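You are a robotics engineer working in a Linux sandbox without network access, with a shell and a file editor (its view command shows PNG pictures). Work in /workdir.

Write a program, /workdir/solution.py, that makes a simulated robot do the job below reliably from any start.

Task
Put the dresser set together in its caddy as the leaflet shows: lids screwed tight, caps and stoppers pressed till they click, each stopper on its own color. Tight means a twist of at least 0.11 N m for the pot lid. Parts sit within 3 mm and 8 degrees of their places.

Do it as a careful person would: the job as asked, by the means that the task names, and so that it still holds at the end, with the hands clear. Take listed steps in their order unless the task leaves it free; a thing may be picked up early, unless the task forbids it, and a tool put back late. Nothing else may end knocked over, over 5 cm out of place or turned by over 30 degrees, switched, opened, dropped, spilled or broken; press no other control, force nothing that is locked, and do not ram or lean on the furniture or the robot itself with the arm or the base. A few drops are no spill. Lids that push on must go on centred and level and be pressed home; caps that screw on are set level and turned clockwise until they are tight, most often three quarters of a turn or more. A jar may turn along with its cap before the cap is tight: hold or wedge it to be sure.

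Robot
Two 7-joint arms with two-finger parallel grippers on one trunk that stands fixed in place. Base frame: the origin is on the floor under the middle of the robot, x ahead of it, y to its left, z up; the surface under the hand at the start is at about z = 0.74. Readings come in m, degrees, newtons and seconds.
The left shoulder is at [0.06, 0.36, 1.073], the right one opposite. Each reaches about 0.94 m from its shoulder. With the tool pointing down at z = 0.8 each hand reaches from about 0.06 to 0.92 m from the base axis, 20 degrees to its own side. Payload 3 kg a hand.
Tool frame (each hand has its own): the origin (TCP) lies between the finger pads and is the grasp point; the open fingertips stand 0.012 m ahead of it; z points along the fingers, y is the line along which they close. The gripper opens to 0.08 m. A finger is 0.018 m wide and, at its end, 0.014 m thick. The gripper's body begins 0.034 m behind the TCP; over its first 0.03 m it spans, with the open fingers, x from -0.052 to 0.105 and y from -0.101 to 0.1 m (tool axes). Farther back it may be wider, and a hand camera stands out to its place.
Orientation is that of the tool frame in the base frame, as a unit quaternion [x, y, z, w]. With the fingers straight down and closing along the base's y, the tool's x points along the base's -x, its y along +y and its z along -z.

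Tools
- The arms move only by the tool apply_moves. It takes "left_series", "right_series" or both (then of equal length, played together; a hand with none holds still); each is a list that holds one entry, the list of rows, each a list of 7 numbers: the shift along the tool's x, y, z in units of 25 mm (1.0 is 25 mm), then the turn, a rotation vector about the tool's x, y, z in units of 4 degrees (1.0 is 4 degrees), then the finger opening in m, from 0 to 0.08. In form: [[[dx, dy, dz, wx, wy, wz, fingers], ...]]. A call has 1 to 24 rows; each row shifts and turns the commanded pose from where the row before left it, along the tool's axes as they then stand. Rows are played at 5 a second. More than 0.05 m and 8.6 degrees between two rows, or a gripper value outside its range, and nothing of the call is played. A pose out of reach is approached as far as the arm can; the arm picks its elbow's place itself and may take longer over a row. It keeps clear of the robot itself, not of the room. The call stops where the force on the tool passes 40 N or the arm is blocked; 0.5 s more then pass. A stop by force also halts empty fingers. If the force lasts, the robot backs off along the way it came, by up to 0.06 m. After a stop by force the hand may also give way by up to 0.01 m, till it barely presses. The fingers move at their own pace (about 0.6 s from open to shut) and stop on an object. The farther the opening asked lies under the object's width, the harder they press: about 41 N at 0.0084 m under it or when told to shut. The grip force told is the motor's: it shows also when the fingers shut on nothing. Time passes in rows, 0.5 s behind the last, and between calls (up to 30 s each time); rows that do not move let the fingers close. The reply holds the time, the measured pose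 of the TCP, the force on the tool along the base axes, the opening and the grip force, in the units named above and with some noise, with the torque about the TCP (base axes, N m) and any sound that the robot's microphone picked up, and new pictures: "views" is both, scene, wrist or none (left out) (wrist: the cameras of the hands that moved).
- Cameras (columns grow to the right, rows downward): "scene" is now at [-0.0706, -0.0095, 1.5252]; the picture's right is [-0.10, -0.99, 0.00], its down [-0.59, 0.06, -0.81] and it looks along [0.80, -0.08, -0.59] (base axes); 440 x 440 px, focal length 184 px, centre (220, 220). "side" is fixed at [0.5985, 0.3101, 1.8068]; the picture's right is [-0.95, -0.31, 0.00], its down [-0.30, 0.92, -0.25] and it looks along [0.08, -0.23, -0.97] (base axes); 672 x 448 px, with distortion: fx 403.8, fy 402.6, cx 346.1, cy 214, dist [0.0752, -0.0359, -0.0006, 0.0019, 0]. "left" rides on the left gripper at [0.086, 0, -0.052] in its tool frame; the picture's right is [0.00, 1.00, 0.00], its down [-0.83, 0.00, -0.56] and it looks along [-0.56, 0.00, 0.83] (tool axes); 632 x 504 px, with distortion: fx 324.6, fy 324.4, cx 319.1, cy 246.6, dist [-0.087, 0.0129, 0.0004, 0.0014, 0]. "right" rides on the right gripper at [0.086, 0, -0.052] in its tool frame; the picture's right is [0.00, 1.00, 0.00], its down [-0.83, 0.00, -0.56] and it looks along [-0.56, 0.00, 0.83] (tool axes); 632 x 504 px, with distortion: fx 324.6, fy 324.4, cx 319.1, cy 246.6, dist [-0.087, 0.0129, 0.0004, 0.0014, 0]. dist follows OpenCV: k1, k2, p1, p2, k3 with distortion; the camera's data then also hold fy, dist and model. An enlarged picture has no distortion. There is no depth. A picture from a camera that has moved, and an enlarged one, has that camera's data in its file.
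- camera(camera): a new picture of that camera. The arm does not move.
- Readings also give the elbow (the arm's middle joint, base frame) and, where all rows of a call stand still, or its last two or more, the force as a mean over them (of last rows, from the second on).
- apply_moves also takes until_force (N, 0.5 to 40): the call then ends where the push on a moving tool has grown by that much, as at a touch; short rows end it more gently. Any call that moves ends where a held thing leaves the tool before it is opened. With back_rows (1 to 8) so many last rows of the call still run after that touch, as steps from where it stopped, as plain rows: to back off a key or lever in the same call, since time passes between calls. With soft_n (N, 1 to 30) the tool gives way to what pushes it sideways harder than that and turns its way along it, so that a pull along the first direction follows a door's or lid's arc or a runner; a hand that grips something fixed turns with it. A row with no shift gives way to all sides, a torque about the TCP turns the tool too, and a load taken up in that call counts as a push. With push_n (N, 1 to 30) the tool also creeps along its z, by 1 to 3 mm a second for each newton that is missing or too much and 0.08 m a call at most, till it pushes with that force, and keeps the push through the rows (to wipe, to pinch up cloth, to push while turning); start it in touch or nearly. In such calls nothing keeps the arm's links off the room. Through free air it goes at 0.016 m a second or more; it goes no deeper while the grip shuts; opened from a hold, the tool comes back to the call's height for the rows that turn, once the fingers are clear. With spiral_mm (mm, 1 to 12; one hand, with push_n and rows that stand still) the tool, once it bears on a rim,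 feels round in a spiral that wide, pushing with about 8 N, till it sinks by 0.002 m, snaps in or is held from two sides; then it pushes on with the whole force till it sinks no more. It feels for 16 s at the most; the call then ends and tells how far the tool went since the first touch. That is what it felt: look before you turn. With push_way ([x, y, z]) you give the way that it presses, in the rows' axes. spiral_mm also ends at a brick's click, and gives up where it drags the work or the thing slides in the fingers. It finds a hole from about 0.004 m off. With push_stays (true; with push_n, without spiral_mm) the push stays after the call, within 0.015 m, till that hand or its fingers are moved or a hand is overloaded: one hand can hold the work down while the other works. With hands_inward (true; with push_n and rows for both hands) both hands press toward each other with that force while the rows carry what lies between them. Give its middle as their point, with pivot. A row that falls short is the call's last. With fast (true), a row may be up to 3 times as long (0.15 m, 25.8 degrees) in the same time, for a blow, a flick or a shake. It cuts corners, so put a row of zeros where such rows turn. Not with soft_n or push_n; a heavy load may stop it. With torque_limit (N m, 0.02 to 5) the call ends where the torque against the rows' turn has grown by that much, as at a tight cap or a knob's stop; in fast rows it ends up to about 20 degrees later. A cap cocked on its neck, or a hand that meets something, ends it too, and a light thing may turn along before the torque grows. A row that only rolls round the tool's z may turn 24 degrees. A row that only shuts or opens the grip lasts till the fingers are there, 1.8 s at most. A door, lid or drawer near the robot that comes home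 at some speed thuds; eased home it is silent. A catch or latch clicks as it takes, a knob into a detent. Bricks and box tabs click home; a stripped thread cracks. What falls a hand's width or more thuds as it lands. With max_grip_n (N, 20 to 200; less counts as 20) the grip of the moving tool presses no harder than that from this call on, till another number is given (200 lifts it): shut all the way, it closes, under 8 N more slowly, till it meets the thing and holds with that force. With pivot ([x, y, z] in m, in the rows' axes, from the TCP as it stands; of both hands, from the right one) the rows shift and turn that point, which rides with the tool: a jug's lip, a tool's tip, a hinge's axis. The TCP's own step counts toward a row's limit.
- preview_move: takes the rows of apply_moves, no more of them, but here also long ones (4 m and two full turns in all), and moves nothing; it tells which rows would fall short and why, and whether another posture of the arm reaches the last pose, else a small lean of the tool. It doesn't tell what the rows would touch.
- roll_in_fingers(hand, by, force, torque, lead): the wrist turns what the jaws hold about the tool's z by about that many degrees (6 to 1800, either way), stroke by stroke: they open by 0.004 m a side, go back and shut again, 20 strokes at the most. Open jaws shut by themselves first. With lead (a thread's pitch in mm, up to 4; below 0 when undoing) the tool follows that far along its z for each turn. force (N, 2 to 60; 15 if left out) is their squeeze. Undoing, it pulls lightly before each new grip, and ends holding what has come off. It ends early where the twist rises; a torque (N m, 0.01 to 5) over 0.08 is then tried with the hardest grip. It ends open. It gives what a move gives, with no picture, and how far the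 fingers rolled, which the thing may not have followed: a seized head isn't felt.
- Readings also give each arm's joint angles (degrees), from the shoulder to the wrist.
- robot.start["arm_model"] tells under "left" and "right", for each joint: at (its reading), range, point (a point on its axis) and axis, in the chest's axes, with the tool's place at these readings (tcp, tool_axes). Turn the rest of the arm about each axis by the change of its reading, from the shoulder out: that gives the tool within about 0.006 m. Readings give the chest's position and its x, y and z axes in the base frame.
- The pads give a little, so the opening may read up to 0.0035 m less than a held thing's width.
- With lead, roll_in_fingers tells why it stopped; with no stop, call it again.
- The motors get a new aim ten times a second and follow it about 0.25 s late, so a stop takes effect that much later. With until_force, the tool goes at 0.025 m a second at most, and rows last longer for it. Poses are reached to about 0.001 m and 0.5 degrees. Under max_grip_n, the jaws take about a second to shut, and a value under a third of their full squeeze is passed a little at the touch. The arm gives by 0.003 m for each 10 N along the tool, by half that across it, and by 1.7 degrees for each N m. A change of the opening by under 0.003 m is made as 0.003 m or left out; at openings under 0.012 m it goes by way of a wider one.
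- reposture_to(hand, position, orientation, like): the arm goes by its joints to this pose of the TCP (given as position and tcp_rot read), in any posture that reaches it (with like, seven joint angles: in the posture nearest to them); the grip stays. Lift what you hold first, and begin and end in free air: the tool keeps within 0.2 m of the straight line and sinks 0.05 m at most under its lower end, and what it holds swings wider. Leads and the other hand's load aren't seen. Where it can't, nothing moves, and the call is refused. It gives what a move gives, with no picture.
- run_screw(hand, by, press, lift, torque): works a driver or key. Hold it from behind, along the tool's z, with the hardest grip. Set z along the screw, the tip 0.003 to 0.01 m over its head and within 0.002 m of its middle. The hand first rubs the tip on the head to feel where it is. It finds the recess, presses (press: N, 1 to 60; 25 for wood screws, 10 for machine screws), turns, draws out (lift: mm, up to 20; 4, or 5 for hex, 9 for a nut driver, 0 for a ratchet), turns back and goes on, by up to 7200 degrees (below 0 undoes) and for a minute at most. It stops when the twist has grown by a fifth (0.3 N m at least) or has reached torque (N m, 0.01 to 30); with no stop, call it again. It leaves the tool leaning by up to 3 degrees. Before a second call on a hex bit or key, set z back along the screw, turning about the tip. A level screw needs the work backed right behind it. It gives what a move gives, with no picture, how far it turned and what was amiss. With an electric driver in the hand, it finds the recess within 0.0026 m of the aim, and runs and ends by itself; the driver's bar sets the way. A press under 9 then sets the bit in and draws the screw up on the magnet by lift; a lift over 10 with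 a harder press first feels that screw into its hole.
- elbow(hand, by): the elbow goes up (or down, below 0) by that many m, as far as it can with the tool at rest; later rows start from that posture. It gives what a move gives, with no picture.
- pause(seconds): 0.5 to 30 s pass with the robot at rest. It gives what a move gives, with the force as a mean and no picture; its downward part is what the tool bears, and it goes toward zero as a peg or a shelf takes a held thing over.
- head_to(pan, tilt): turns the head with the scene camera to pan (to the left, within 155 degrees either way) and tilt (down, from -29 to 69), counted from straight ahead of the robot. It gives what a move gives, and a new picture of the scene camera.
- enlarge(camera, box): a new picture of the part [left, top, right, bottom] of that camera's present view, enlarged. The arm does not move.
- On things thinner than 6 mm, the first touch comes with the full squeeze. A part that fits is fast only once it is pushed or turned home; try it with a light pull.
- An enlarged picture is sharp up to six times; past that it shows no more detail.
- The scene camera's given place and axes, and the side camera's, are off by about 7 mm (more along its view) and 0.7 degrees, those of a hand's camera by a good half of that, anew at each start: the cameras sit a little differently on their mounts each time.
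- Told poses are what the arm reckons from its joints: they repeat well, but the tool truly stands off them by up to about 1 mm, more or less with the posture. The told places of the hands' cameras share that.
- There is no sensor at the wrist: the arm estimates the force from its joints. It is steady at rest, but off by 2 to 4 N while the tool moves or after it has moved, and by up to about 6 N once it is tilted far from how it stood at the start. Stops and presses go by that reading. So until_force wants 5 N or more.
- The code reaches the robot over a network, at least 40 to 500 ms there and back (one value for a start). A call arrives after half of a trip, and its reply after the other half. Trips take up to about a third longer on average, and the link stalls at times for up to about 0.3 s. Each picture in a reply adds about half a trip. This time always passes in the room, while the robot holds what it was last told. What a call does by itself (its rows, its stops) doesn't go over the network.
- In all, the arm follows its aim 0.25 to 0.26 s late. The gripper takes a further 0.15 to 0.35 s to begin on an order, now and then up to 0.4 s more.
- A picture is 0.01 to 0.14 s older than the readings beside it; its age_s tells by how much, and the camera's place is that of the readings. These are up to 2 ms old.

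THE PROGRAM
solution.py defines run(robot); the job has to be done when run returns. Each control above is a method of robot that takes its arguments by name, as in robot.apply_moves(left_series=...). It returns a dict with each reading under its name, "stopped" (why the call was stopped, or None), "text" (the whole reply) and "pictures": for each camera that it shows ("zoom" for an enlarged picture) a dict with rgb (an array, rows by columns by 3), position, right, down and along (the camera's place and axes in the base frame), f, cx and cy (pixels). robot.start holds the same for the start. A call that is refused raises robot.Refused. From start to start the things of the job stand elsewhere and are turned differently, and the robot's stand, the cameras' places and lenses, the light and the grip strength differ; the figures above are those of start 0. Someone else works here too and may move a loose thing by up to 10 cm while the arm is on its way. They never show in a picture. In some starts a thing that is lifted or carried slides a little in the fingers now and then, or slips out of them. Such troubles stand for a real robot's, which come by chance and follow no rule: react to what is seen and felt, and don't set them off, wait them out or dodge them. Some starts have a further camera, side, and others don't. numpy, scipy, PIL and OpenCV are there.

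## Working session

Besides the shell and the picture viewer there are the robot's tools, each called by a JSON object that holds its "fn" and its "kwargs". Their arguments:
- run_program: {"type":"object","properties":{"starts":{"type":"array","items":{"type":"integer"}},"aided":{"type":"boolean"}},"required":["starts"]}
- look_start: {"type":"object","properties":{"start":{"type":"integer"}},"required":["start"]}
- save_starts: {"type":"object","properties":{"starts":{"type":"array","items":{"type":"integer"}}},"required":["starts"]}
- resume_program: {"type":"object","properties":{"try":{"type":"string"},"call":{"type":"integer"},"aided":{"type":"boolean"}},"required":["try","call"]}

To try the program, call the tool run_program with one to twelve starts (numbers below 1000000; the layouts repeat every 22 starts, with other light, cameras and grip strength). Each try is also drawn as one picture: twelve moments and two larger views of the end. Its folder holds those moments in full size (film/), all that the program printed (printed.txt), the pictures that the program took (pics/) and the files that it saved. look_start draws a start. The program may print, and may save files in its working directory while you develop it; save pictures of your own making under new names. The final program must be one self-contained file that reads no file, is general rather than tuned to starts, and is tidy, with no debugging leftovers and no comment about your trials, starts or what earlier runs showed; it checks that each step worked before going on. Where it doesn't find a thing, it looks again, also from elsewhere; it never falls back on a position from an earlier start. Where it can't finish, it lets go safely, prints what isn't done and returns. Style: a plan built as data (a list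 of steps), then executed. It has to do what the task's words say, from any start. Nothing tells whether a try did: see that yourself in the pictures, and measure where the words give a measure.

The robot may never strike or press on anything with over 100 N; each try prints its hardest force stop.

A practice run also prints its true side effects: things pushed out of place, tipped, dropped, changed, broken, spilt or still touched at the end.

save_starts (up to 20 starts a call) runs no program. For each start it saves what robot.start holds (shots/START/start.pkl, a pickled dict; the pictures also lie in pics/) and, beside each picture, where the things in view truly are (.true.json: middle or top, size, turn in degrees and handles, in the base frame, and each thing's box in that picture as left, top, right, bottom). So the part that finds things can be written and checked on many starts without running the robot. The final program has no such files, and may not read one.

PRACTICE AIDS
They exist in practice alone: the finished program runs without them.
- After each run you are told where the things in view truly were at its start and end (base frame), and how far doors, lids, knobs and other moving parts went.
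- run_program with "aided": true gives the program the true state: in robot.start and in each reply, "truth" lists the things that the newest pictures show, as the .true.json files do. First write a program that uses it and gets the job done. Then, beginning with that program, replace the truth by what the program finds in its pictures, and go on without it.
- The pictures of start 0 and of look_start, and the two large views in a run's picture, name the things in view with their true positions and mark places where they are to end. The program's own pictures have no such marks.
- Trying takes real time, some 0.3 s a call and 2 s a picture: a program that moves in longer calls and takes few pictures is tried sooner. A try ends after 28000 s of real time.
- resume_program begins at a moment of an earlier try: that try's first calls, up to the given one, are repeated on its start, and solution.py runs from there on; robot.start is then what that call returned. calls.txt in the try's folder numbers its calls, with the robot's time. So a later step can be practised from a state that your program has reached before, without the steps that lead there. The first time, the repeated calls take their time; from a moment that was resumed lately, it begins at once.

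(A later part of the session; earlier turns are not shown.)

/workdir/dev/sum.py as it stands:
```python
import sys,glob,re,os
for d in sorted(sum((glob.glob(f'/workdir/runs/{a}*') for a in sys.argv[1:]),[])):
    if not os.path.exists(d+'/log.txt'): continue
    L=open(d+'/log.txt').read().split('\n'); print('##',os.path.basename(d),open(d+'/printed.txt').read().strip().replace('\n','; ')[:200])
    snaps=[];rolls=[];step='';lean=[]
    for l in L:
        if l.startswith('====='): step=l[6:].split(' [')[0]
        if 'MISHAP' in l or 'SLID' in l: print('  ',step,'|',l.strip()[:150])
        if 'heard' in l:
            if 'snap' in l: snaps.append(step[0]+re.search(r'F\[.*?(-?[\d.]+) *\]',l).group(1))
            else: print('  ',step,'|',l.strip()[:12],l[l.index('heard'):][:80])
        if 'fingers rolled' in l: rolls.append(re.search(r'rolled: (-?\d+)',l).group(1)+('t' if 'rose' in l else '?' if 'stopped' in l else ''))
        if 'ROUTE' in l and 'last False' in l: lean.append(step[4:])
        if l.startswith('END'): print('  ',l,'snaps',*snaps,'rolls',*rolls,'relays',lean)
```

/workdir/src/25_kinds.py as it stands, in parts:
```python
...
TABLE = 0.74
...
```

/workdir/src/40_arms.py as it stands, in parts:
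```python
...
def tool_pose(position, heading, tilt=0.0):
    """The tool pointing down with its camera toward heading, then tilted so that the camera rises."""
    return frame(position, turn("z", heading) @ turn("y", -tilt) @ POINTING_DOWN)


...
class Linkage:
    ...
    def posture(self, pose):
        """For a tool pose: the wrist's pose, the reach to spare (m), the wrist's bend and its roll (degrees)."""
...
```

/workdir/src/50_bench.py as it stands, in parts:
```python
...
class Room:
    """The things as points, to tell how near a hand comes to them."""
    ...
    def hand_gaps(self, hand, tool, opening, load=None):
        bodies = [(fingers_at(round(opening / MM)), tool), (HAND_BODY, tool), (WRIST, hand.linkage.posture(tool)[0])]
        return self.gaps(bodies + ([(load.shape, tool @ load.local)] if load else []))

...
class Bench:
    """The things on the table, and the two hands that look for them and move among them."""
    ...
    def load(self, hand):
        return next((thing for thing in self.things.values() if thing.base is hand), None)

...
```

```bash
cd /workdir && grep -n -A40 "===== press" runs/013_start1/log.txt | head -90 | cut -c1-260; echo; grep -n -A22 "===== press" runs/012_start0/log.txt | head -80 | cut -c1-260
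```

```text
415:===== press green stopper [202] t=581.7
416-    [203] t=583.8 right (843.2,-123.5,899.9|-167.9,173.1) F[ 1.1  0.4 -1.1] T[0.2 0.4 0.5]e-1 g0.0/25.9 j7 -11.2 []
417-    view 77 right call 203 t=583.8 tool (843.2,-123.5,899.9|-168.0,173.1)
418-      follow caddy d=[0.2  0.28 0.08] -> (813.1,-38.0,739.3|-91.3,0.0) seen 0.30 edges 0.97 paint 0.99
419-      follow green bottle d=[-0.12 -0.31  0.  ] -> (844.4,-123.7,747.3|87.4,0.0) seen 0.67 edges 0.95 paint 0.70
420-      follow green stopper d=[ 0.06  0.15 -0.  ] -> (844.4,-123.5,809.3|-167.6,0.0) seen 0.88 edges 0.87 paint 0.90
421-    [204] t=585.1 right (842.8,-123.8,869.6|-167.4,172.6) F[ 1.4  1.5 -1.8] T[-2.2 -0.4  0.4]e-1 g0.0/26.1 j7 -12.8 []
422-    [205] t=586.0 right (842.8,-124.0,870.0|-167.4,172.6) F[ 1.6  1.7 -1.6] T[-2.5 -0.2  0.4]e-1 g0.0/26.3 j7 -12.8 []
423-    view 78 right call 205 t=586.0 tool (842.8,-124.0,870.0|-167.4,172.6)
424-      follow caddy d=[-0.29 -0.2  -0.18] -> (812.8,-38.2,739.1|-91.3,0.0) seen 0.41 edges 0.82 paint 0.98
425-      follow green bottle d=[0.27 0.11 0.  ] -> (844.4,-123.8,747.1|85.9,0.0) seen 0.61 edges 0.94 paint 0.66
426-      follow green stopper d=[-0.43 -0.25 -0.  ] -> (844.0,-123.9,809.1|-169.1,0.0) seen 0.85 edges 0.79 paint 0.89
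427-    [206] t=588.8 right (843.4,-124.0,861.3|-168.9,173.0) F[-0.2  0.9 -0.2] T[-0.7 -0.9 -0.5]e-1 g0.0/25.9 j7 -10.6 ['stopped in row 8 (right hand): UF']
428-    [207] t=592.5 right (844.2,-123.4,859.4|-168.9,172.6) F[-1.5 -2.4 18.9] T[ 0.9 -0.1  0.2]e-1 g0.0/26.1 j7 -10.8 ['heard: snap']
429-    [208] t=593.9 right (843.8,-124.0,902.0|-168.9,172.9) F[ 1.1  1.6 -1.3] T[-2.   0.4 -1.2]e-1 g0.0/26.4 j7 -10.3 []
430-    [209] t=594.8 right (843.8,-123.8,901.9|-168.9,173.1) F[ 0.9  1.5 -1. ] T[-2.   0.2 -1.2]e-1 g0.0/26.0 j7 -10.3 []
431-    view 79 right call 209 t=594.8 tool (843.8,-123.8,901.9|-168.9,173.1)
432-      follow caddy d=[ 0.17 -0.09  0.22] -> (812.9,-38.3,739.3|-91.3,0.0) seen 0.37 edges 0.88 paint 0.99
433-      follow green bottle d=[0.17 0.06 0.  ] -> (844.7,-123.8,747.3|87.3,0.0) seen 0.57 edges 0.88 paint 0.71
434-  HEIGHT green stopper (0.2,0.2,60.4|0.0,0.0) seen 0.68 edges 0.95 paint 0.92
435-===== set blue stopper [209] t=594.8
436-  ROUTE blue stopper right cost 4.4 h 30 w 21.6 pick (675.0,-268.8,774.9|-63.6,154.0) place (845.9,-39.0,839.3|13.7,154.0) last True 0.7s
437-    [210] t=599.7 right (675.1,-268.6,876.0|-63.7,153.7) F[ 2.5  2.1 -1.1] T[-3.2  1.2 -1.8]e-1 g30.0/0.0 j7 -125.1 []
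438-    view 80 right call 210 t=599.7 tool (675.1,-268.6,876.0|-63.7,153.8)
439-      follow board d=[ 0.15 -0.37  0.18] -> (687.7,-326.1,740.0|-108.5,0.0) seen 1.00 edges 1.00 paint 0.81
440-      follow blue stopper d=[-1.04  1.62  0.  ] -> (674.1,-267.5,745.0|-108.5,0.0) seen 0.90 edges 0.67 paint 0.75
441-    [211] t=601.6 right (673.8,-267.3,805.9|-63.3,154.1) F[1.8 0.9 0.2] T[-1.5  1.2 -1.4]e-1 g30.0/0.0 j7 -125.9 []
442-    [212] t=602.5 right (673.8,-267.3,805.5|-63.3,154.1) F[1.6 0.6 0.1] T[-1.   1.1 -1.3]e-1 g30.0/0.0 j7 -125.9 []
443-    view 81 right call 212 t=602.5 tool (673.8,-267.3,805.5|-63.3,154.2)
444-      follow board d=[-0.15 -0.19  0.17] -> (687.5,-326.3,740.2|-108.5,0.0) seen 0.78 edges 1.00 paint 0.80
445-      follow blue stopper d=[ 1.27 -1.68  0.  ] -> (675.2,-269.4,745.2|-108.5,0.0) seen 0.85 edges 0.96 paint 0.65
446-    [213] t=604.8 right (675.7,-269.4,776.0|-63.8,154.1) F[ 0.7  0.3 -0.4] T[-0.8 -1.6 -0.4]e-1 g30.0/0.0 j7 -125.1 []
447-    [214] t=606.4 right (675.7,-269.3,776.1|-63.8,154.1) F[ 0.7  0.4 -0.2] T[-0.7 -1.6 -0.6]e-1 g20.7/18.3 j7 -125.1 []
448-    [215] t=607.7 right (675.3,-268.3,795.5|-63.8,154.1) F[ 0.8  2.1 -0.7] T[-2.3 -0.7 -2.1]e-1 g20.7/18.3 j7 -125.2 []
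449-    [216] t=611.3 right (844.8,-38.8,873.7|13.5,153.7) F[ 1.1  0.7 -1.2] T[-0.4 -1.4 -0.8]e-1 g20.7/17.9 j7 -187.1 []
450-    view 82 right call 216 t=611.3 tool (844.8,-38.8,873.7|13.5,153.7)
451-      held d=[-0.05  0.1  -0.13] rot=[-0.07  0.06 -0.03] -> (844.8,-39.1,842.9|-31.3,0.5) seen 0.66 edges 0.88 paint 0.28 
452-      follow caddy d=[-0.06 -0.32 -0.55] -> (812.9,-38.6,738.8|-91.2,0.0) seen 0.43 edges 0.65 paint 0.40
453-      follow blue bottle d=[0.73 0.19 0.  ] -> (846.6,-39.1,746.8|-1.2,0.0) seen 0.69 edges 0.83 paint 0.37
454-    [217] t=613.2 right (847.3,-39.3,853.8|13.6,154.1) F[ 1.5  1.1 -1.6] T[-1.5 -0.5  0.8]e-1 g20.7/18.0 j7 -187.6 []
455-    [218] t=614.1 right (847.1,-39.1,853.9|13.6,154.1) F[ 1.7  1.2 -1.6] T[-1.4 -0.4  1. ]e-1 g20.7/18.7 j7 -187.6 []
--
469:===== press blue stopper [222] t=621.2
470-    [223] t=623.4 right (844.4,-40.9,900.2|13.7,166.4) F[ 1.1  1.  -1.8] T[-0.7  0.4  0. ]e-1 g0.0/23.5 j7 -180.6 []
471-    view 85 right call 223 t=623.4 tool (844.4,-40.9,900.2|13.7,166.3)
472-      follow caddy d=[-0.1   0.12 -0.18] -> (812.7,-38.2,738.6|-91.2,0.0) seen 0.47 edges 0.84 paint 0.17
473-      follow blue bottle d=[ 0.43 -0.01  0.  ] -> (846.8,-38.7,746.6|-1.2,0.0) seen 0.54 edges 0.83 paint 0.42
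474-      follow blue stopper d=[ 0.19 -0.02 -0.  ] -> (847.0,-38.7,808.6|-31.2,0.0) seen 1.00 edges 0.80 paint 0.62
475-    [224] t=625.0 right (844.7,-38.2,869.8|14.1,165.8) F[-0.2  0.6 -1.3] T[ 0.1 -1.5  0.1]e-1 g0.0/24.2 j7 -181.2 []
476-    [225] t=625.9 right (844.5,-38.4,868.7|14.1,165.9) F[-1.   0.5 -1.2] T[ 0.2 -2.1  0.3]e-1 g0.0/24.3 j7 -181.0 []
477-    view 86 right call 225 t=625.9 tool (844.5,-38.4,868.7|14.1,165.9)
478-      follow caddy d=[-0.19 -0.31 -0.02] -> (812.5,-38.5,738.6|-91.2,0.0) seen 0.42 edges 0.77 paint 0.13
479-      follow blue bottle d=[ 0.02 -0.11  0.  ] -> (846.7,-39.1,746.6|-1.2,0.0) seen 0.57 edges 0.90 paint 0.33
480-      follow blue stopper d=[-0.02  0.18 -0.  ] -> (846.8,-39.0,808.6|-31.2,0.0) seen 0.72 edges 0.86 paint 0.32
481-    [226] t=628.4 right (845.1,-39.6,860.8|13.8,165.7) F[ 1.1 -0.4 -0.1] T[-0.1  0.1 -0.3]e-1 g0.0/23.4 j7 -181.0 ['stopped in row 7 (right hand): UF']
482-    [227] t=632.0 right (846.2,-37.9,859.6|13.8,165.3) F[-2.4 -1.7 17.8] T[-0.4 -2.  -0.2]e-1 g0.0/23.6 j7 -180.7 ['heard: snap']
483-    [228] t=633.5 right (845.4,-39.4,901.3|13.8,166.0) F[ 0.7  0.6 -1.3] T[-0.3  0.4 -0.7]e-1 g0.0/23.9 j7 -181.0 []
484-    [229] t=634.4 right (845.4,-39.3,901.6|13.8,165.9) F[ 0.3  0.5 -1.1] T[-0.4  0.1 -0.8]e-1 g0.0/23.6 j7 -180.9 []
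485-    view 87 right call 229 t=634.4 tool (845.4,-39.3,901.6|13.7,165.9)
486-      follow caddy d=[0.27 0.47 0.  ] -> (812.8,-38.0,738.6|-91.2,0.0) seen 0.55 edges 0.76 paint 0.15
487-      follow blue bottle d=[-0.08  0.13  0.  ] -> (846.8,-38.5,746.6|-1.2,0.0) seen 0.45 edges 0.83 paint 0.44
488-  HEIGHT blue stopper (-0.1,-0.1,60.0|-0.0,0.0) seen 0.83 edges 0.98 paint 0.60
489-===== set pink stopper [229] t=634.4
490-  ROUTE pink stopper right cost 1.8 h 30 w 21.6 pick (643.2,-364.1,775.2|-3.5,180.0) place (612.0,-196.0,770.0|15.0,180.0) last False 5.1s
491-    [230] t=642.9 right (643.0,-364.6,875.3|-3.3,179.7) F[ 0.3  0.4 -0.9] T[ 0.1 -0.2  0.1]e-1 g30.0/0.1 j7 -206.2 []
492-    view 88 right call 230 t=642.9 tool (643.0,-364.6,875.3|-3.3,179.8)
493-      follow board d=[-0.38  0.3  -0.59] -> (687.2,-326.0,739.6|-108.4,0.0) seen 0.81 edges 1.00 paint 0.77
494-      follow pink stopper d=[ 0.08 -0.05  0.  ] -> (643.0,-364.0,744.6|-108.4,0.0) seen 0.77 edges 0.92 paint 0.54
495-    [231] t=644.7 right (643.3,-362.8,805.9|-3.8,179.8) F[ 0.2 -0.6  0.6] T[-0.1 -1.7  0.6]e-1 g30.0/0.0 j7 -208.3 []
496-    [232] t=645.6 right (643.2,-363.2,805.8|-3.8,179.8) F[ 0.6 -0.6  0.7] T[-0.3 -0.6  0.8]e-1 g30.0/0.0 j7 -208.4 []
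497-    view 89 right call 232 t=645.6 tool (643.2,-363.2,805.8|-3.9,179.9)
498-      follow board d=[ 0.01  0.37 -0.01] -> (687.2,-325.6,739.6|-108.4,0.0) seen 0.63 edges 0.78 paint 0.49
499-      follow pink stopper d=[0.09 0.05 0.  ] -> (643.1,-363.6,744.6|-108.4,0.0) seen 0.70 edges 0.88 paint 0.18
500-    [233] t=648.0 right (643.1,-363.8,774.2|-3.3,179.8) F[ 1.4  0.8 -0.9] T[-0.1  0.   1.4]e-1 g30.0/0.0 j7 -209.0 []
501-    [234] t=649.6 right (643.0,-363.8,774.3|-3.3,179.8) F[ 1.6  0.7 -1. ] T[-0.4  0.1  1.5]e-1 g20.7/18.3 j7 -209.0 []
502-    [235] t=650.9 right (643.2,-364.0,794.2|-3.3,179.8) F[ 0.7  0.7 -1.3] T[-1.5 -1.  -0.7]e-1 g20.7/18.7 j7 -208.0 []
503-    [236] t=653.4 right (612.1,-196.3,795.0|15.3,179.9) F[ 0.7  0.5 -1. ] T[-1.1  1.5  1.3]e-1 g20.7/18.3 j7 -207.4 []
504-    view 90 right call 236 t=653.4 tool (612.1,-196.3,795.0|15.2,179.9)
505-      held d=[ 0.07  0.08 -0.07] rot=[-0.05 -0.13 -0.  ] -> (612.3,-196.3,765.4|-89.8,0.2) seen 0.75 edges 0.97 paint 0.11 
506-    [237] t=655.2 right (611.6,-195.4,774.7|15.2,179.9) F[2.3 1.  0.5] T[-1.4  2.   1.9]e-1 g20.7/18.1 j7 -208.5 []
507-    [238] t=656.1 right (611.5,-195.3,774.8|15.2,179.9) F[2.4 1.1 0.5] T[-1.3  2.   2. ]e-1 g20.7/17.7 j7 -208.5 []
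508-    view 91 right call 238 t=656.1 tool (611.5,-195.3,774.8|15.2,179.9)
509-      held d=[ 0.07  0.08 -0.02] rot=[-0.01 -0.17 -0.  ] -> (611.7,-195.3,745.1|-89.8,0.2) seen 0.75 edges 0.95 paint 0.06 
--
554:===== press pink stopper [259] t=699.0
555-    [260] t=701.0 left (847.0,48.1,901.0|-16.7,166.1) F[-1.4 -0.2  3.1] T[ 2.9  1.1 -0.1]e-1 g0.0/23.0 j7 -160.9 []
556-    view 98 left call 260 t=701.0 tool (847.0,48.1,901.0|-16.7,166.1)
557-      follow caddy d=[-0.21  0.13 -0.28] -> (813.4,-37.1,739.8|-91.4,0.0) seen 0.49 edges 0.80 paint 0.14
558-      follow pink bottle d=[ 0.51 -0.06  0.  ] -> (849.4,47.3,747.8|-91.3,0.0) seen 0.62 edges 0.91 paint 0.45
559-      follow pink stopper d=[ 0.26 -0.28 -0.  ] -> (849.7,47.0,809.8|-106.3,0.0) seen 1.00 edges 0.75 paint 0.76

353:===== press green stopper [163] t=480.9
354-    [164] t=482.7 right (753.5,-79.6,900.0|-145.7,179.8) F[0.6 1.2 0.4] T[ 0.9 -1.1  0.9]e-1 g0.0/31.7 j7 1.8 []
355-    view 67 right call 164 t=482.7 tool (753.5,-79.6,900.0|-145.7,179.7)
356-      follow caddy d=[-0.08 -0.35  0.34] -> (759.2,10.6,739.8|-115.4,0.0) seen 0.58 edges 0.81 paint 0.96
357-      follow green bottle d=[-0.17 -0.04  0.  ] -> (753.4,-79.6,747.8|64.8,0.0) seen 0.56 edges 0.96 paint 0.63
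358-      follow green stopper d=[-0.28  0.08 -0.  ] -> (753.1,-79.5,809.8|-100.2,0.0) seen 0.88 edges 0.93 paint 0.90
359-    [165] t=484.2 right (753.2,-79.4,871.0|-145.1,179.8) F[ 0.8  0.6 -0.1] T[ 0.5 -0.7  0.7]e-1 g0.0/31.8 j7 1.3 []
360-    [166] t=485.1 right (752.9,-79.2,870.8|-145.1,179.8) F[1.  1.1 0.2] T[0.7 0.2 1. ]e-1 g0.0/32.1 j7 1.3 []
361-    view 68 right call 166 t=485.1 tool (752.9,-79.2,870.8|-145.1,179.8)
362-      follow caddy d=[-0.13  0.21  0.22] -> (759.1,10.8,740.0|-115.4,0.0) seen 0.51 edges 0.86 paint 1.00
363-      follow green bottle d=[0.13 0.04 0.  ] -> (753.4,-79.3,748.0|65.0,0.0) seen 0.57 edges 0.97 paint 0.64
364-      follow green stopper d=[-0.22 -0.07 -0.  ] -> (752.8,-79.3,810.0|-100.0,0.0) seen 0.80 edges 0.87 paint 0.86
365-    [167] t=487.4 right (753.6,-79.3,863.8|-145.1,179.8) F[0.  1.  1.3] T[ 0.8 -0.7  0.9]e-1 g0.0/31.7 j7 1.3 ['stopped in row 7 (right hand): UF']
366-    [168] t=489.6 right (754.0,-79.0,863.4|-144.7,179.7) F[-1.3 -0.9 11.6] T[ 1.7 -0.5 -0.6]e-1 g0.0/32.0 j7 1.1 []
367-    [169] t=491.9 right (754.9,-78.6,863.1|-144.7,179.5) F[-1.9 -1.1 18. ] T[ 1.3 -0.6 -0.2]e-1 g0.0/31.6 j7 1.1 []
368-    [170] t=494.1 right (755.4,-78.1,862.7|-144.7,179.4) F[-1.4 -0.5 23.8] T[ 1.2 -0.3 -0.4]e-1 g0.0/31.9 j7 1.1 []
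369-    [171] t=496.3 right (755.3,-78.8,862.2|-144.7,179.3) F[-4.1 -2.5 29.3] T[0.6 1.2 0.9]e-1 g0.0/31.6 j7 1.0 ['heard: snap']
370-    [172] t=497.8 right (753.2,-78.4,898.1|-144.7,179.8) F[ 0.4  0.8 -0.1] T[ 2.2 -0.4 -0.7]e-1 g0.0/32.0 j7 0.5 []
371-    [173] t=498.6 right (753.3,-78.3,898.1|-144.7,179.8) F[0.4 0.9 0.1] T[ 2.2 -0.3 -0.7]e-1 g0.0/31.9 j7 0.5 []
372-    view 69 right call 173 t=498.6 tool (753.3,-78.3,898.1|-144.7,179.7)
373-      follow caddy d=[ 0.21 -0.05 -0.4 ] -> (759.3,10.8,739.6|-115.4,0.0) seen 0.52 edges 0.79 paint 0.96
374-      follow green bottle d=[0.45 0.02 0.  ] -> (754.0,-79.4,747.6|64.7,0.0) seen 0.47 edges 0.96 paint 0.64
375-  HEIGHT green stopper (-0.5,0.4,60.9|-0.0,0.0) seen 0.89 edges 0.80 paint 0.89
--
416:===== press blue stopper [188] t=524.5
417-    [189] t=526.7 right (788.7,-3.6,899.8|19.6,173.1) F[0.2 1.  0.1] T[ 0.9 -1.1 -0.5]e-1 g0.0/31.7 j7 -157.4 []
418-    view 76 right call 189 t=526.7 tool (788.7,-3.6,899.8|19.6,173.1)
419-      follow caddy d=[ 0.11  0.17 -0.25] -> (759.9,10.8,739.8|-115.3,0.0) seen 0.45 edges 0.83 paint 0.13
420-      follow blue bottle d=[-0.37 -0.21  0.  ] -> (789.1,-2.9,747.8|19.7,0.0) seen 0.55 edges 0.92 paint 0.30
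421-      follow blue stopper d=[ 0.16  0.05 -0.  ] -> (789.3,-2.8,809.8|-40.3,0.0) seen 0.93 edges 0.89 paint 0.44
422-    [190] t=528.0 right (787.5,-3.4,871.6|19.5,173.2) F[-0.1  0.2  1.1] T[ 1.1 -1.5 -0.6]e-1 g0.0/31.3 j7 -156.7 []
423-    [191] t=528.8 right (787.4,-3.4,871.6|19.5,173.1) F[-0.2  0.4  0.7] T[ 0.9 -1.6 -0.6]e-1 g0.0/32.2 j7 -156.7 []
424-    view 77 right call 191 t=528.8 tool (787.4,-3.4,871.6|19.5,173.1)
425-      follow caddy d=[-0.36  0.01  0.2 ] -> (759.6,10.8,740.0|-115.4,0.0) seen 0.46 edges 0.78 paint 0.16
426-      follow blue bottle d=[ 0.07 -0.09  0.  ] -> (788.8,-3.0,748.0|19.6,0.0) seen 0.60 edges 0.86 paint 0.23
427-      follow blue stopper d=[ 0.21  0.01 -0.  ] -> (789.2,-2.9,810.0|-40.4,0.0) seen 0.78 edges 0.92 paint 0.20
428-    [192] t=531.3 right (788.9,-2.4,864.0|19.5,173.1) F[0.2 0.5 1.8] T[ 0.  -0.6 -0.6]e-1 g0.0/32.2 j7 -157.1 ['stopped in row 8 (right hand): UF']
429-    [193] t=533.6 right (788.6,-2.6,863.5|19.5,172.8) F[ 0.7  0.5 12.1] T[1.5 1.3 0.1]e-1 g0.0/31.6 j7 -156.8 []
430-    [194] t=535.8 right (788.8,-2.5,862.3|19.4,172.6) F[-0.1  0.  18. ] T[ 1.  -0.4 -0.7]e-1 g0.0/31.7 j7 -156.7 ['heard: snap']
431-    [195] t=537.2 right (788.3,-2.9,905.2|19.7,172.8) F[0.8 0.1 0. ] T[ 1.6 -1.   0.2]e-1 g0.0/31.9 j7 -157.5 []
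432-    [196] t=538.0 right (788.2,-3.1,905.2|19.7,172.8) F[ 0.  -0.1  0.3] T[ 0.9 -0.4  0.7]e-1 g0.0/32.2 j7 -157.5 []
433-    view 78 right call 196 t=538.0 tool (788.2,-3.1,905.2|19.8,172.8)
434-      follow caddy d=[ 0.54 -0.17  0.02] -> (760.1,10.7,740.1|-115.3,0.0) seen 0.54 edges 0.79 paint 0.13
435-      follow blue bottle d=[-0.05  0.32  0.  ] -> (789.4,-2.8,748.1|19.7,0.0) seen 0.50 edges 0.90 paint 0.31
436-  HEIGHT blue stopper (-0.0,-0.0,60.4|-0.0,0.0) seen 0.75 edges 0.97 paint 0.46
437-===== set pink stopper [196] t=538.0
438-  ROUTE pink stopper right cost 1.7 h 30 w 21.5 pick (643.5,-378.2,775.5|-26.2,180.0) place (616.0,-200.0,770.0|-15.0,180.0) last False 4.7s
--
501:===== press pink stopper [225] t=597.5
502-    [226] t=599.0 left (825.1,74.6,900.6|153.8,173.1) F[-3.2  0.2  0.3] T[-1.3 -4.6  1.9]e-1 g0.0/28.0 j7 -4.3 []
503-    view 89 left call 226 t=599.0 tool (825.1,74.6,900.6|153.8,173.1)
504-      follow caddy d=[-0.5   0.34 -0.4 ] -> (758.9,11.9,739.9|-116.1,0.0) seen 0.28 edges 0.88 paint 0.67
505-      follow pink bottle d=[0.02 0.1  0.  ] -> (826.3,74.3,747.9|-26.1,0.0) seen 0.68 edges 0.97 paint 0.60
506-      follow pink stopper d=[-0.63  0.17 -0.  ] -> (825.7,74.4,809.9|-71.1,0.0) seen 0.89 edges 0.79 paint 0.86
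507-    [227] t=600.3 left (824.6,75.1,871.7|153.7,173.1) F[-3.3 -1.6 -0.5] T[ 2.4 -3.8  0.9]e-1 g0.0/27.8 j7 -4.1 []
508-    [228] t=601.2 left (824.5,75.2,871.6|153.7,173.2) F[-3.  -1.8 -0.8] T[ 3.2 -4.1  0.8]e-1 g0.0/28.3 j7 -4.1 []
509-    view 90 left call 228 t=601.2 tool (824.5,75.2,871.6|153.7,173.2)
510-      follow caddy d=[ 0.58 -0.38  0.18] -> (759.5,11.5,740.1|-115.9,0.0) seen 0.23 edges 0.91 paint 0.73
511-      follow pink bottle d=[ 0.34 -0.47  0.  ] -> (827.0,73.7,748.1|-26.3,0.0) seen 0.63 edges 0.93 paint 0.55
512-      follow pink stopper d=[-0.26  0.17 -0.  ] -> (826.1,74.0,810.1|-71.3,0.0) seen 0.85 edges 0.94 paint 0.75
513-    [229] t=603.9 left (825.7,74.9,861.6|153.7,172.8) F[-2.9 -2.5  0.8] T[ 3.9 -2.8  0.7]e-1 g0.0/28.2 j7 -4.1 ['stopped in row 8 (left hand): UF']
514-    [230] t=606.1 left (826.7,74.4,860.2|153.8,172.6) F[-3.8 -1.  12.5] T[ 3.  -2.1  1.7]e-1 g0.0/27.9 j7 -4.1 ['heard: snap']
515-    [231] t=607.5 left (825.8,74.6,907.4|153.8,172.8) F[-2.4 -1.5 -0.6] T[ 0.8 -2.   2. ]e-1 g0.0/27.8 j7 -4.1 []
516-    [232] t=608.4 left (825.8,74.7,907.5|153.7,173.0) F[-2.3 -1.6 -0.5] T[ 1.2 -1.9  2.5]e-1 g0.0/28.3 j7 -4.1 []
517-    view 91 left call 232 t=608.4 tool (825.8,74.7,907.5|153.8,172.9)
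518-      follow caddy d=[-0.28 -0.02  0.05] -> (759.2,11.5,740.2|-116.0,0.0) seen 0.27 edges 0.90 paint 0.66
519-      follow pink bottle d=[0.19 0.18 0.  ] -> (827.1,73.7,748.2|-26.0,0.0) seen 0.58 edges 0.98 paint 0.64
520-  HEIGHT pink stopper (0.1,-0.1,59.9|-0.0,0.0) seen 0.68 edges 0.91 paint 0.88
521-===== set left lipstick [232] t=608.4
522-  ROUTE left lipstick right cost 7.6 h 29 w 18.9 pick (747.4,-299.9,773.7|108.8,180.0) place (736.5,47.1,777.2|139.0,180.0) last True 4.7s
523-    [233] t=617.6 left (399.2,503.2,1002.4|-179.7,179.8) F[-2.1 -1.2  0.2] T[ 2.  -1.7  0.8]e-1 g0.0/28.3 j7 -17.5 []
--
630:===== press left cap [276] t=709.3
631-    [277] t=715.1 right (399.3,-503.9,1005.2|179.9,179.7) F[ 1.2 -0.3  0.4] T[ 2.1 -0.4  0.6]e-1 g29.0/0.1 j7 -49.3 []
632-    [278] t=719.1 left (736.6,45.2,874.9|139.8,179.8) F[-1.4 -0.8 -0.5] T[-0.3 -0.9  2.1]e-1 g0.0/27.9 j7 -11.0 []
633-    view 109 left call 278 t=719.1 tool (736.6,45.2,874.9|139.8,179.8)
634-      follow caddy d=[-0.78  0.57 -0.16] -> (759.8,11.7,739.8|-115.9,0.0) seen 0.51 edges 0.78 paint 0.86
635-      follow left lipstick unseen
636-      follow left cap d=[ 0.17  0.3  -0.  ] -> (737.2,47.6,777.8|-25.9,0.0) seen 1.00 edges 0.83 paint 0.79
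637-    [279] t=720.6 left (738.1,47.9,836.8|138.8,179.7) F[-0.7 -1.3  0.9] T[ 2.5 -2.1  0.6]e-1 g0.0/28.1 j7 -11.8 []
```

```bash
cd /workdir && python dev/sum.py 012 013 010 | cut -c1-220; grep -n -B25 -A12 "stuck on its way" runs/013_start8/log.txt | cut -c1-240
```

```text
## 010_start6 
228-    [112] t=390.7 left (628.7,64.2,784.0|89.6,179.8) F[ 0.2 -0.3 -2.1] T[ 0.7 -0.5  0.7]e-1 g36.0/0.0 j7 -94.2 []
229-    [113] t=392.1 left (628.4,64.8,838.8|89.5,179.8) F[-0.7  0.6 -3.3] T[-0.7 -1.6 -0.5]e-1 g36.0/0.1 j7 -92.7 []
230-  ROUTE green bottle right cost 1.6 h 45 w 50.0 pick (628.0,64.0,785.0|180.0,166.0) place (802.9,-78.9,793.2|175.0,166.0) last True 0.2s
231-    [114] t=396.3 left (402.4,504.7,1002.4|179.9,179.8) F[ 0.3 -0.6 -1.9] T[-0.8 -0.3 -0.4]e-1 g36.0/0.0 j7 -55.2 []
232-    [115] t=400.6 right (628.8,64.1,874.3|179.9,166.1) F[0.  0.4 0.4] T[ 0.8 -1.1 -0.2]e-1 g58.0/0.0 j7 58.1 []
233-    view 46 right call 115 t=400.6 tool (628.8,64.1,874.3|179.9,166.1)
234-      follow green bottle d=[0.45 2.7  0.  ] -> (628.4,66.7,740.0|89.8,0.0) seen 1.00 edges 0.94 paint 0.86
235-    [116] t=401.9 right (629.0,66.4,833.0|179.9,166.1) F[ 0.7  0.9 -1.2] T[-0.5 -3.1 -0.8]e-1 g58.0/0.1 j7 59.9 []
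236-    [117] t=402.7 right (629.0,66.2,833.0|179.9,166.1) F[ 0.5  1.1 -1.2] T[-1.  -3.1 -1.1]e-1 g58.0/0.0 j7 59.9 []
237-    view 47 right call 117 t=402.7 tool (629.0,66.2,833.0|179.9,166.1)
238-      follow green bottle d=[1.28 0.36 0.  ] -> (629.7,67.1,740.0|92.5,0.0) seen 1.00 edges 0.80 paint 0.91
239-    [118] t=405.5 right (629.8,67.4,784.4|-177.6,165.6) F[0.6 1.3 0.1] T[-0.8 -0.7 -0.3]e-1 g58.0/0.1 j7 60.6 []
240-    [119] t=406.9 right (629.8,67.5,784.4|-177.6,165.8) F[0.8 1.  0. ] T[-0.9 -0.4 -0.2]e-1 g50.4/19.0 j7 60.6 []
241-    [120] t=408.0 right (629.1,67.2,804.2|-177.6,165.8) F[-0.3  1.  -4.2] T[ 1.5 -2.5 -1.2]e-1 g50.4/19.4 j7 59.8 []
242-    [121] t=411.1 right (803.7,-78.8,832.1|175.1,165.6) F[ 2.3  0.6 -2.3] T[ 1.  -0.3 -0.7]e-1 g50.4/19.1 j7 40.6 []
243-    view 48 right call 121 t=411.1 tool (803.7,-78.8,832.1|175.0,165.6)
244-      held d=[ 0.23  0.28 -0.82] rot=[-0.15 -0.05  0.17] -> (803.4,-78.4,788.4|84.9,0.3) seen 0.87 edges 0.81 paint 0.46 
245-      follow caddy d=[-0.05 -0.05 -0.09] -> (777.3,8.6,740.1|-95.1,0.0) seen 0.38 edges 0.99 paint 0.78
246-    [122] t=413.0 right (802.8,-78.9,811.4|174.9,166.1) F[ 0.4  1.3 -1.9] T[ 0.4 -1.5 -0.6]e-1 g50.4/18.8 j7 40.6 []
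247-    [123] t=413.8 right (803.0,-79.0,811.7|174.9,166.1) F[ 0.5  1.2 -2. ] T[ 0.3 -1.4 -0.8]e-1 g50.4/18.8 j7 40.6 []
248-    view 49 right call 123 t=413.8 tool (803.0,-79.0,811.7|175.0,166.1)
249-      held d=[ 0.18  0.15 -0.78] rot=[ 0.05 -0.12  0.09] -> (802.4,-78.9,768.0|84.9,0.2) seen 0.87 edges 0.82 paint 0.29 
250-      follow caddy d=[ 0.14 -0.14  0.27] -> (777.5,8.4,740.4|-95.1,0.0) seen 0.27 edges 0.97 paint 0.78
251-    [124] t=416.1 right (804.1,-78.9,805.4|175.2,165.7) F[2.1 1.6 0.2] T[ 0.1 -3.5  1.8]e-1 g50.3/18.5 j7 40.7 ['stopped in row 7 (right hand): UF']
252-  LOWERED green bottle d=[ 0.95  0.29 13.32] F=[2.1 1.6 0.2] touch
253:  MISHAP [124] v49 the green bottle stuck on its way down
254-    [125] t=418.2 right (802.9,-78.2,860.7|175.1,166.0) F[-0.4  1.5 -2. ] T[ 0.9 -4.2 -1.6]e-1 g50.3/18.7 j7 39.7 []
255-===== set green bottle [125] t=418.2
256-  ROUTE green bottle right cost 0.0 h 44 w 50.3 pick (802.9,-78.2,860.7|175.1,166.0) place (803.3,-79.3,792.0|175.0,165.9) last True 0.0s
257-    [126] t=419.4 right (803.7,-79.7,832.5|175.1,165.8) F[ 2.1  1.3 -2.4] T[-1.4 -0.4  0. ]e-1 g50.3/18.1 j7 39.9 []
258-    view 50 right call 126 t=419.4 tool (803.7,-79.7,832.5|175.1,165.8)
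259-      held d=[ 0.23  0.25 -0.89] rot=[-0.19 -0.09  0.23] -> (803.2,-79.3,788.9|85.0,0.2) seen 0.86 edges 0.86 paint 0.45 
260-      follow caddy d=[-0.33 -0.09 -0.07] -> (777.1,8.4,740.3|-95.0,0.0) seen 0.38 edges 0.99 paint 0.78
261-    [127] t=421.2 right (803.2,-79.4,811.4|175.1,166.0) F[ 0.8 -0.3 -1. ] T[ 0.8 -1.4  2.5]e-1 g50.3/18.1 j7 40.3 []
262-    [128] t=422.0 right (803.2,-79.5,810.9|175.1,166.0) F[ 0.5  0.7 -1. ] T[-0.1 -1.6  2.1]e-1 g50.3/19.0 j7 40.3 []
263-    view 51 right call 128 t=422.0 tool (803.2,-79.5,810.9|175.1,165.9)
264-      held d=[ 0.16  0.11 -0.78] rot=[ 0.01 -0.27  0.15] -> (802.9,-79.4,767.2|85.0,0.2) seen 0.87 edges 0.89 paint 0.33 
265-      follow caddy d=[ 0.23  0.3  -0.15] -> (777.4,8.7,740.2|-95.1,0.0) seen 0.27 edges 0.98 paint 0.77Traceback (most recent call last):
  File "/workdir/dev/sum.py", line 12, in <module>
    if 'fingers rolled' in l: rolls.append(re.search(r'rolled: (-?\d+)',l).group(1)+('t' if 'rose' in l else '?' if 'stopped' in l else ''))
                                           ^^^^^^^^^^^^^^^^^^^^^^^^^^^^^^^^^^^^^
AttributeError: 'NoneType' object has no attribute 'group'
```

```bash
cd /workdir && sed -i "s/if 'fingers rolled' in l: rolls/if re.search(r'rolled: (-?\\\\d+)',l): rolls/" dev/sum.py && python dev/sum.py 012 013 | cut -c1-200; cat > /tmp/t.py <<'E'
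exec(open('/workdir/dev/lib.py').read())
class R: pass
r=R(); r.start=pickle.load(open('shots/7/start.pkl','rb')); b=Bench(r); h=b.hands[1]; L=h.linkage
print(L.shoulder,L.upper,L.fore,L.ahead,L.aside,L.roll_range)
for tilt in (0,14,26,35,44,50,55,60,70):
    for x in np.arange(0.7,1.2,0.001):
        p=tool_pose((x,L.shoulder[1],TABLE+0.016),0,tilt)
        if L.posture(p)[1]<0: break
    print(tilt,round(x-L.shoulder[0],3),np.round(L.posture(p)[2:],0),Room([]).hand_gaps(h,p,0.05)*1e3)
E
python /tmp/t.py; grep -n "MISHAP\|STOCK\|ROUTE" runs/013_start7/log.txt | cut -c1-250 | tail -16
```

```text
## 012_start0 
   press right cap | MISHAP [302] v118 the right cap isn't where it was
   END 315 calls 122 views t 799.1 snaps p29.3 p18. p12.5 p16.6 p18.8 rolls 483t 10t 1t 498t 9t 2t relays ['pink stopper']
## 012_start1 Stopped: the green stopper stuck on its way down; Not done: set the green stopper; Not done: press the green stopper; Not done: set the blue stopper; Not done: press the blue stopper; No
   set green stopper | held d=[ 1.64  0.15 -1.18] rot=[-0.01 -4.18  0.  ] -> (843.8,-124.6,844.4|27.9,4.3) seen 0.68 edges 0.84 paint 0.43 SLID
   set green stopper | held d=[ 0.71  0.16 -0.69] rot=[ 0.03 -4.55  0.01] -> (840.4,-125.1,824.0|27.9,4.7) seen 0.66 edges 0.81 paint 0.40 SLID
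   set green stopper | MISHAP [201] v76 the green stopper stuck on its way down
   set green stopper | MISHAP [208] v79 the green stopper stuck on its way down
   set green stopper | MISHAP [215] v82 the green stopper stuck on its way down
   set green stopper | held d=[ 1.16  0.26 -2.11] rot=[  0.09 -12.92   0.05] -> (838.1,-124.6,846.1|12.7,12.9) seen 0.66 edges 0.80 paint 0.55 SLID
   set green stopper | MISHAP [220] v84 the green stopper stuck on its way down
   set green stopper | MISHAP [229] v88 the green stopper stuck on its way down
   set green stopper | MISHAP [234] v90 the green stopper stuck on its way down
   END 236 calls 90 views t 631.4 snaps rolls 508t 9t 2t 503t 10t 1t relays ['right pot', 'green bottle', 'blue bottle']
## 012_start2 Stopped: the right cap isn't where it was; Not done: set the right cap; Not done: press the right cap
    | MISHAP [35] v26 the left camera couldn't be calibrated
   set left pot | MISHAP [62] v41 the left pot can't be set down as it is held
   set left pot | held d=[-0.09 -0.04  4.93] rot=[ 0.25 -1.02 -0.23] -> (728.8,78.3,783.1|-98.7,1.1) seen 0.85 edges 0.92 paint 0.02 SLID
   set right cap | MISHAP [315] v131 the right cap isn't in its place
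   set right cap | MISHAP [319] v133 the right cap isn't where it was
   set right cap | MISHAP [345] v147 the right cap isn't where it was
   set right cap | MISHAP [350] v150 the right cap isn't where it was
   set right cap | [354] t=1053 heard: thud']
   set right cap | MISHAP [354] v153 the right cap isn't where it was
   set right cap | MISHAP [359] v156 the right cap isn't where it was
   END 360 calls 156 views t 1071.7 snaps p24.5 p17.8 p23.3 p29.8 rolls 499t 10t 2t 505t 10t 1t relays []
## 012_start3 
   set right lid | MISHAP [97] v42 the right lid isn't where it was
   set blue stopper | held d=[ 3.78 -0.07 -3.27] rot=[-0.01 -5.45 -0.01] -> (839.2,-26.3,848.8|-24.9,5.5) seen 0.63 edges 0.76 paint 0.14 SLID
   set blue stopper | held d=[-3.88  0.05  2.62] rot=[0.02 4.46 0.01] -> (839.3,-26.3,819.9|-25.5,4.5) seen 0.63 edges 0.80 paint 0.18 SLID
   press right cap | MISHAP [336] v130 the right cap isn't where it was
   END 347 calls 134 views t 864.8 snaps p23. p23.6 p17.8 p17.6 p16.1 rolls 508t 10t 2t 493t 10t 2t relays ['right pot', 'green bottle', 'pink stopper']
## 012_start4 
   set left cap | held d=[-3.24 -0.2   2.85] rot=[ 0.26  3.52 -0.01] -> (709.2,10.9,809.7|-35.6,3.5) seen 0.64 edges 0.82 paint 0.98 SLID
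   END 302 calls 115 views t 825.8 snaps p11.3 p18.6 p18.6 p24.1 p29.5 rolls 503t 10t 2t 524t 10t 2t relays []
## 012_start5 
   END 322 calls 120 views t 900.9 snaps p18.1 p23.9 p17.7 p11.2 p17.6 rolls 503t 15t 2t 520t 8t 1t relays ['green bottle', 'pink stopper']
## 013_start1 Stopped: the pink stopper isn't seated; Not done: press the pink stopper; Not done: set the left lipstick; Not done: set the right lipstick; Not done: set the left cap; Not done: press t
   press pink stopper | MISHAP [266] v100 the pink stopper didn't click
   press pink stopper | MISHAP [274] v103 the pink stopper didn't click
   press pink stopper | MISHAP [282] v106 the pink stopper didn't click
   press pink stopper | MISHAP [290] v109 the pink stopper isn't seated
   press pink stopper | MISHAP [298] v112 the pink stopper didn't click
   press pink stopper | MISHAP [306] v115 the pink stopper isn't seated
   END 309 calls 115 views t 791.3 snaps p18.9 p17.8 rolls 493t 10t 2t 523t 9t 2t relays ['right pot', 'green bottle', 'blue bottle', 'pink stopper']
## 013_start10 Stopped: the blue stopper didn't click; Not done: press the blue stopper; Not done: set the pink stopper; Not done: press the pink stopper; Not done: set the left lipstick; Not done: se
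   press blue stopper | MISHAP [197] v78 the blue stopper didn't click
   press blue stopper | MISHAP [205] v81 the blue stopper didn't click
   press blue stopper | MISHAP [213] v84 the blue stopper didn't click
   press blue stopper | MISHAP [221] v87 the blue stopper didn't click
   press blue stopper | MISHAP [229] v90 the blue stopper didn't click
   press blue stopper | MISHAP [237] v93 the blue stopper didn't click
   END 239 calls 93 views t 623.1 snaps p20.9 rolls 493t 9t 2t 492t 10t 2t relays ['green bottle']
## 013_start2 Stopped: the green stopper didn't click; Not done: press the green stopper; Not done: set the blue stopper; Not done: press the blue stopper; Not done: set the pink stopper; Not done: pr
   press green stopper | MISHAP [171] v70 the green stopper didn't click
   press green stopper | MISHAP [179] v73 the green stopper didn't click
   press green stopper | MISHAP [187] v76 the green stopper didn't click
   press green stopper | MISHAP [195] v79 the green stopper didn't click
   press green stopper | MISHAP [203] v82 the green stopper didn't click
   press green stopper | MISHAP [211] v85 the green stopper didn't click
   END 213 calls 85 views t 617.1 snaps rolls 508t 2t 1t 505t 9t 2t relays []
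## 013_start7 Stopped: no hand can take the right lid; Not done: set the right lid; Not done: screw the right lid; Not done: set the green bottle; Not done: set the blue bottle; Not done: set the pink
   set right lid | MISHAP [89] v40 the right lid isn't where it was
   set right lid | MISHAP [91] v41 no hand can take the right lid
   set right lid | MISHAP [91] v41 no hand can take the right lid
   set right lid | MISHAP [91] v41 no hand can take the right lid
   set right lid | MISHAP [91] v41 no hand can take the right lid
   set right lid | MISHAP [91] v41 no hand can take the right lid
   END 93 calls 41 views t 306.5 snaps rolls 501t 10t 1t relays ['right pot']
## 013_start8 Stopped: the blue stopper didn't click; Not done: press the blue stopper; Not done: set the pink stopper; Not done: press the pink stopper; Not done: set the left lipstick; Not done: set
   set green bottle | MISHAP [124] v49 the green bottle stuck on its way down
   press blue stopper | MISHAP [207] v80 the blue stopper didn't click
   press blue stopper | MISHAP [215] v83 the blue stopper didn't click
   press blue stopper | MISHAP [223] v86 the blue stopper didn't click
   press blue stopper | MISHAP [231] v89 the blue stopper didn't click
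   press blue stopper | MISHAP [239] v92 the blue stopper didn't click
   press blue stopper | MISHAP [247] v95 the blue stopper didn't click
   END 250 calls 95 views t 652.3 snaps p23.7 rolls 518t 10t 1t 495t 10t 2t relays ['green bottle']
## 013_start9 Stopped: the blue stopper didn't click; Not done: press the blue stopper; Not done: set the pink stopper; Not done: press the pink stopper; Not done: set the left lipstick; Not done: set
   set right lid | MISHAP [91] v39 the right lid isn't where it was
   set green bottle | MISHAP [121] v50 the green bottle isn't where it was
   press blue stopper | MISHAP [221] v88 the blue stopper didn't click
   press blue stopper | MISHAP [229] v91 the blue stopper didn't click
   press blue stopper | MISHAP [237] v94 the blue stopper didn't click
   press blue stopper | MISHAP [245] v97 the blue stopper didn't click
   press blue stopper | MISHAP [253] v100 the blue stopper didn't click
   press blue stopper | MISHAP [261] v103 the blue stopper didn't click
   END 264 calls 103 views t 671.9 snaps p18.7 rolls 493t 9t 6t 499t 14t 1t relays ['right pot', 'green bottle', 'green bottle']
[ 0.06 -0.36  1.07] 0.3265990977983792 0.392753412519155 0.20692252184150317 0.08802546463384354 [-209.  119.]
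0 0.8 [  69. -180.] [5.]
14 0.842 [  53. -180.] [3.15]
26 0.87 [  38. -180.] [2.17]
35 0.76 [-35.   0.] [1.83]
44 0.793 [-25.   0.] [1.84]
50 0.813 [-19.   0.] [2.03]
55 0.828 [-13.   0.] [-2.18]
60 0.842 [-7.  0.] [-7.9]
70 0.866 [-5.  0.] [-18.75]
16:  STOCK v13 2.6s ['board(675.5,-302.1,740.0|-73.7,0.0)', 'left pot(662.9,184.9,740.0|-24.1,0.0)', 'left lid(816.6,-302.8,740.0|0.0,0.0)', 'right lid(932.2,-248.0,740.0|0.0,0.0)', 'green bottle(779.0,215.2,740.0|104.7,0.0)'] missing ['right pot', '
18:  STOCK v14 1.0s ['right pot(655.7,266.2,740.0|-36.5,0.0)', 'pink bottle(753.2,301.5,740.0|-28.8,0.0)', 'blue bottle(750.8,379.2,740.0|0.0,0.0)'] missing []
20:  ROUTE left pot left cost 4.9 h 28 w 44.0 pick (662.9,184.9,768.0|155.9,180.0) place (680.3,60.5,776.0|106.6,180.0) last True 0.2s
52:  ROUTE right pot left cost 0.9 h 28 w 44.0 pick (656.4,266.7,768.0|143.1,180.0) place (568.0,92.0,768.0|120.0,180.0) last False 1.2s
77:  ROUTE right pot right cost 4.7 h 28 w 44.0 pick (568.0,92.0,768.0|-150.0,180.0) place (733.0,-115.6,775.7|-163.5,180.0) last True 0.1s
112:  ROUTE left lid right cost 0.9 h 18 w 42.9 pick (816.6,-302.8,758.0|150.0,180.0) place (680.4,60.5,801.0|-178.2,180.0) last True 0.8s
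174:  ROUTE right lid right cost 14.7 h 18 w 42.9 pick (931.9,-248.8,758.0|0.0,145.0) place (734.4,-115.5,801.1|-43.2,145.0) last True 3.9s
182:  MISHAP [89] v40 the right lid isn't where it was
186:  STOCK v41 0.1s ['right lid(992.9,-314.0,740.0|0.0,0.0)'] missing []
188:  MISHAP [91] v41 no hand can take the right lid
190:  MISHAP [91] v41 no hand can take the right lid
192:  MISHAP [91] v41 no hand can take the right lid
194:  MISHAP [91] v41 no hand can take the right lid
196:  MISHAP [91] v41 no hand can take the right lid
```

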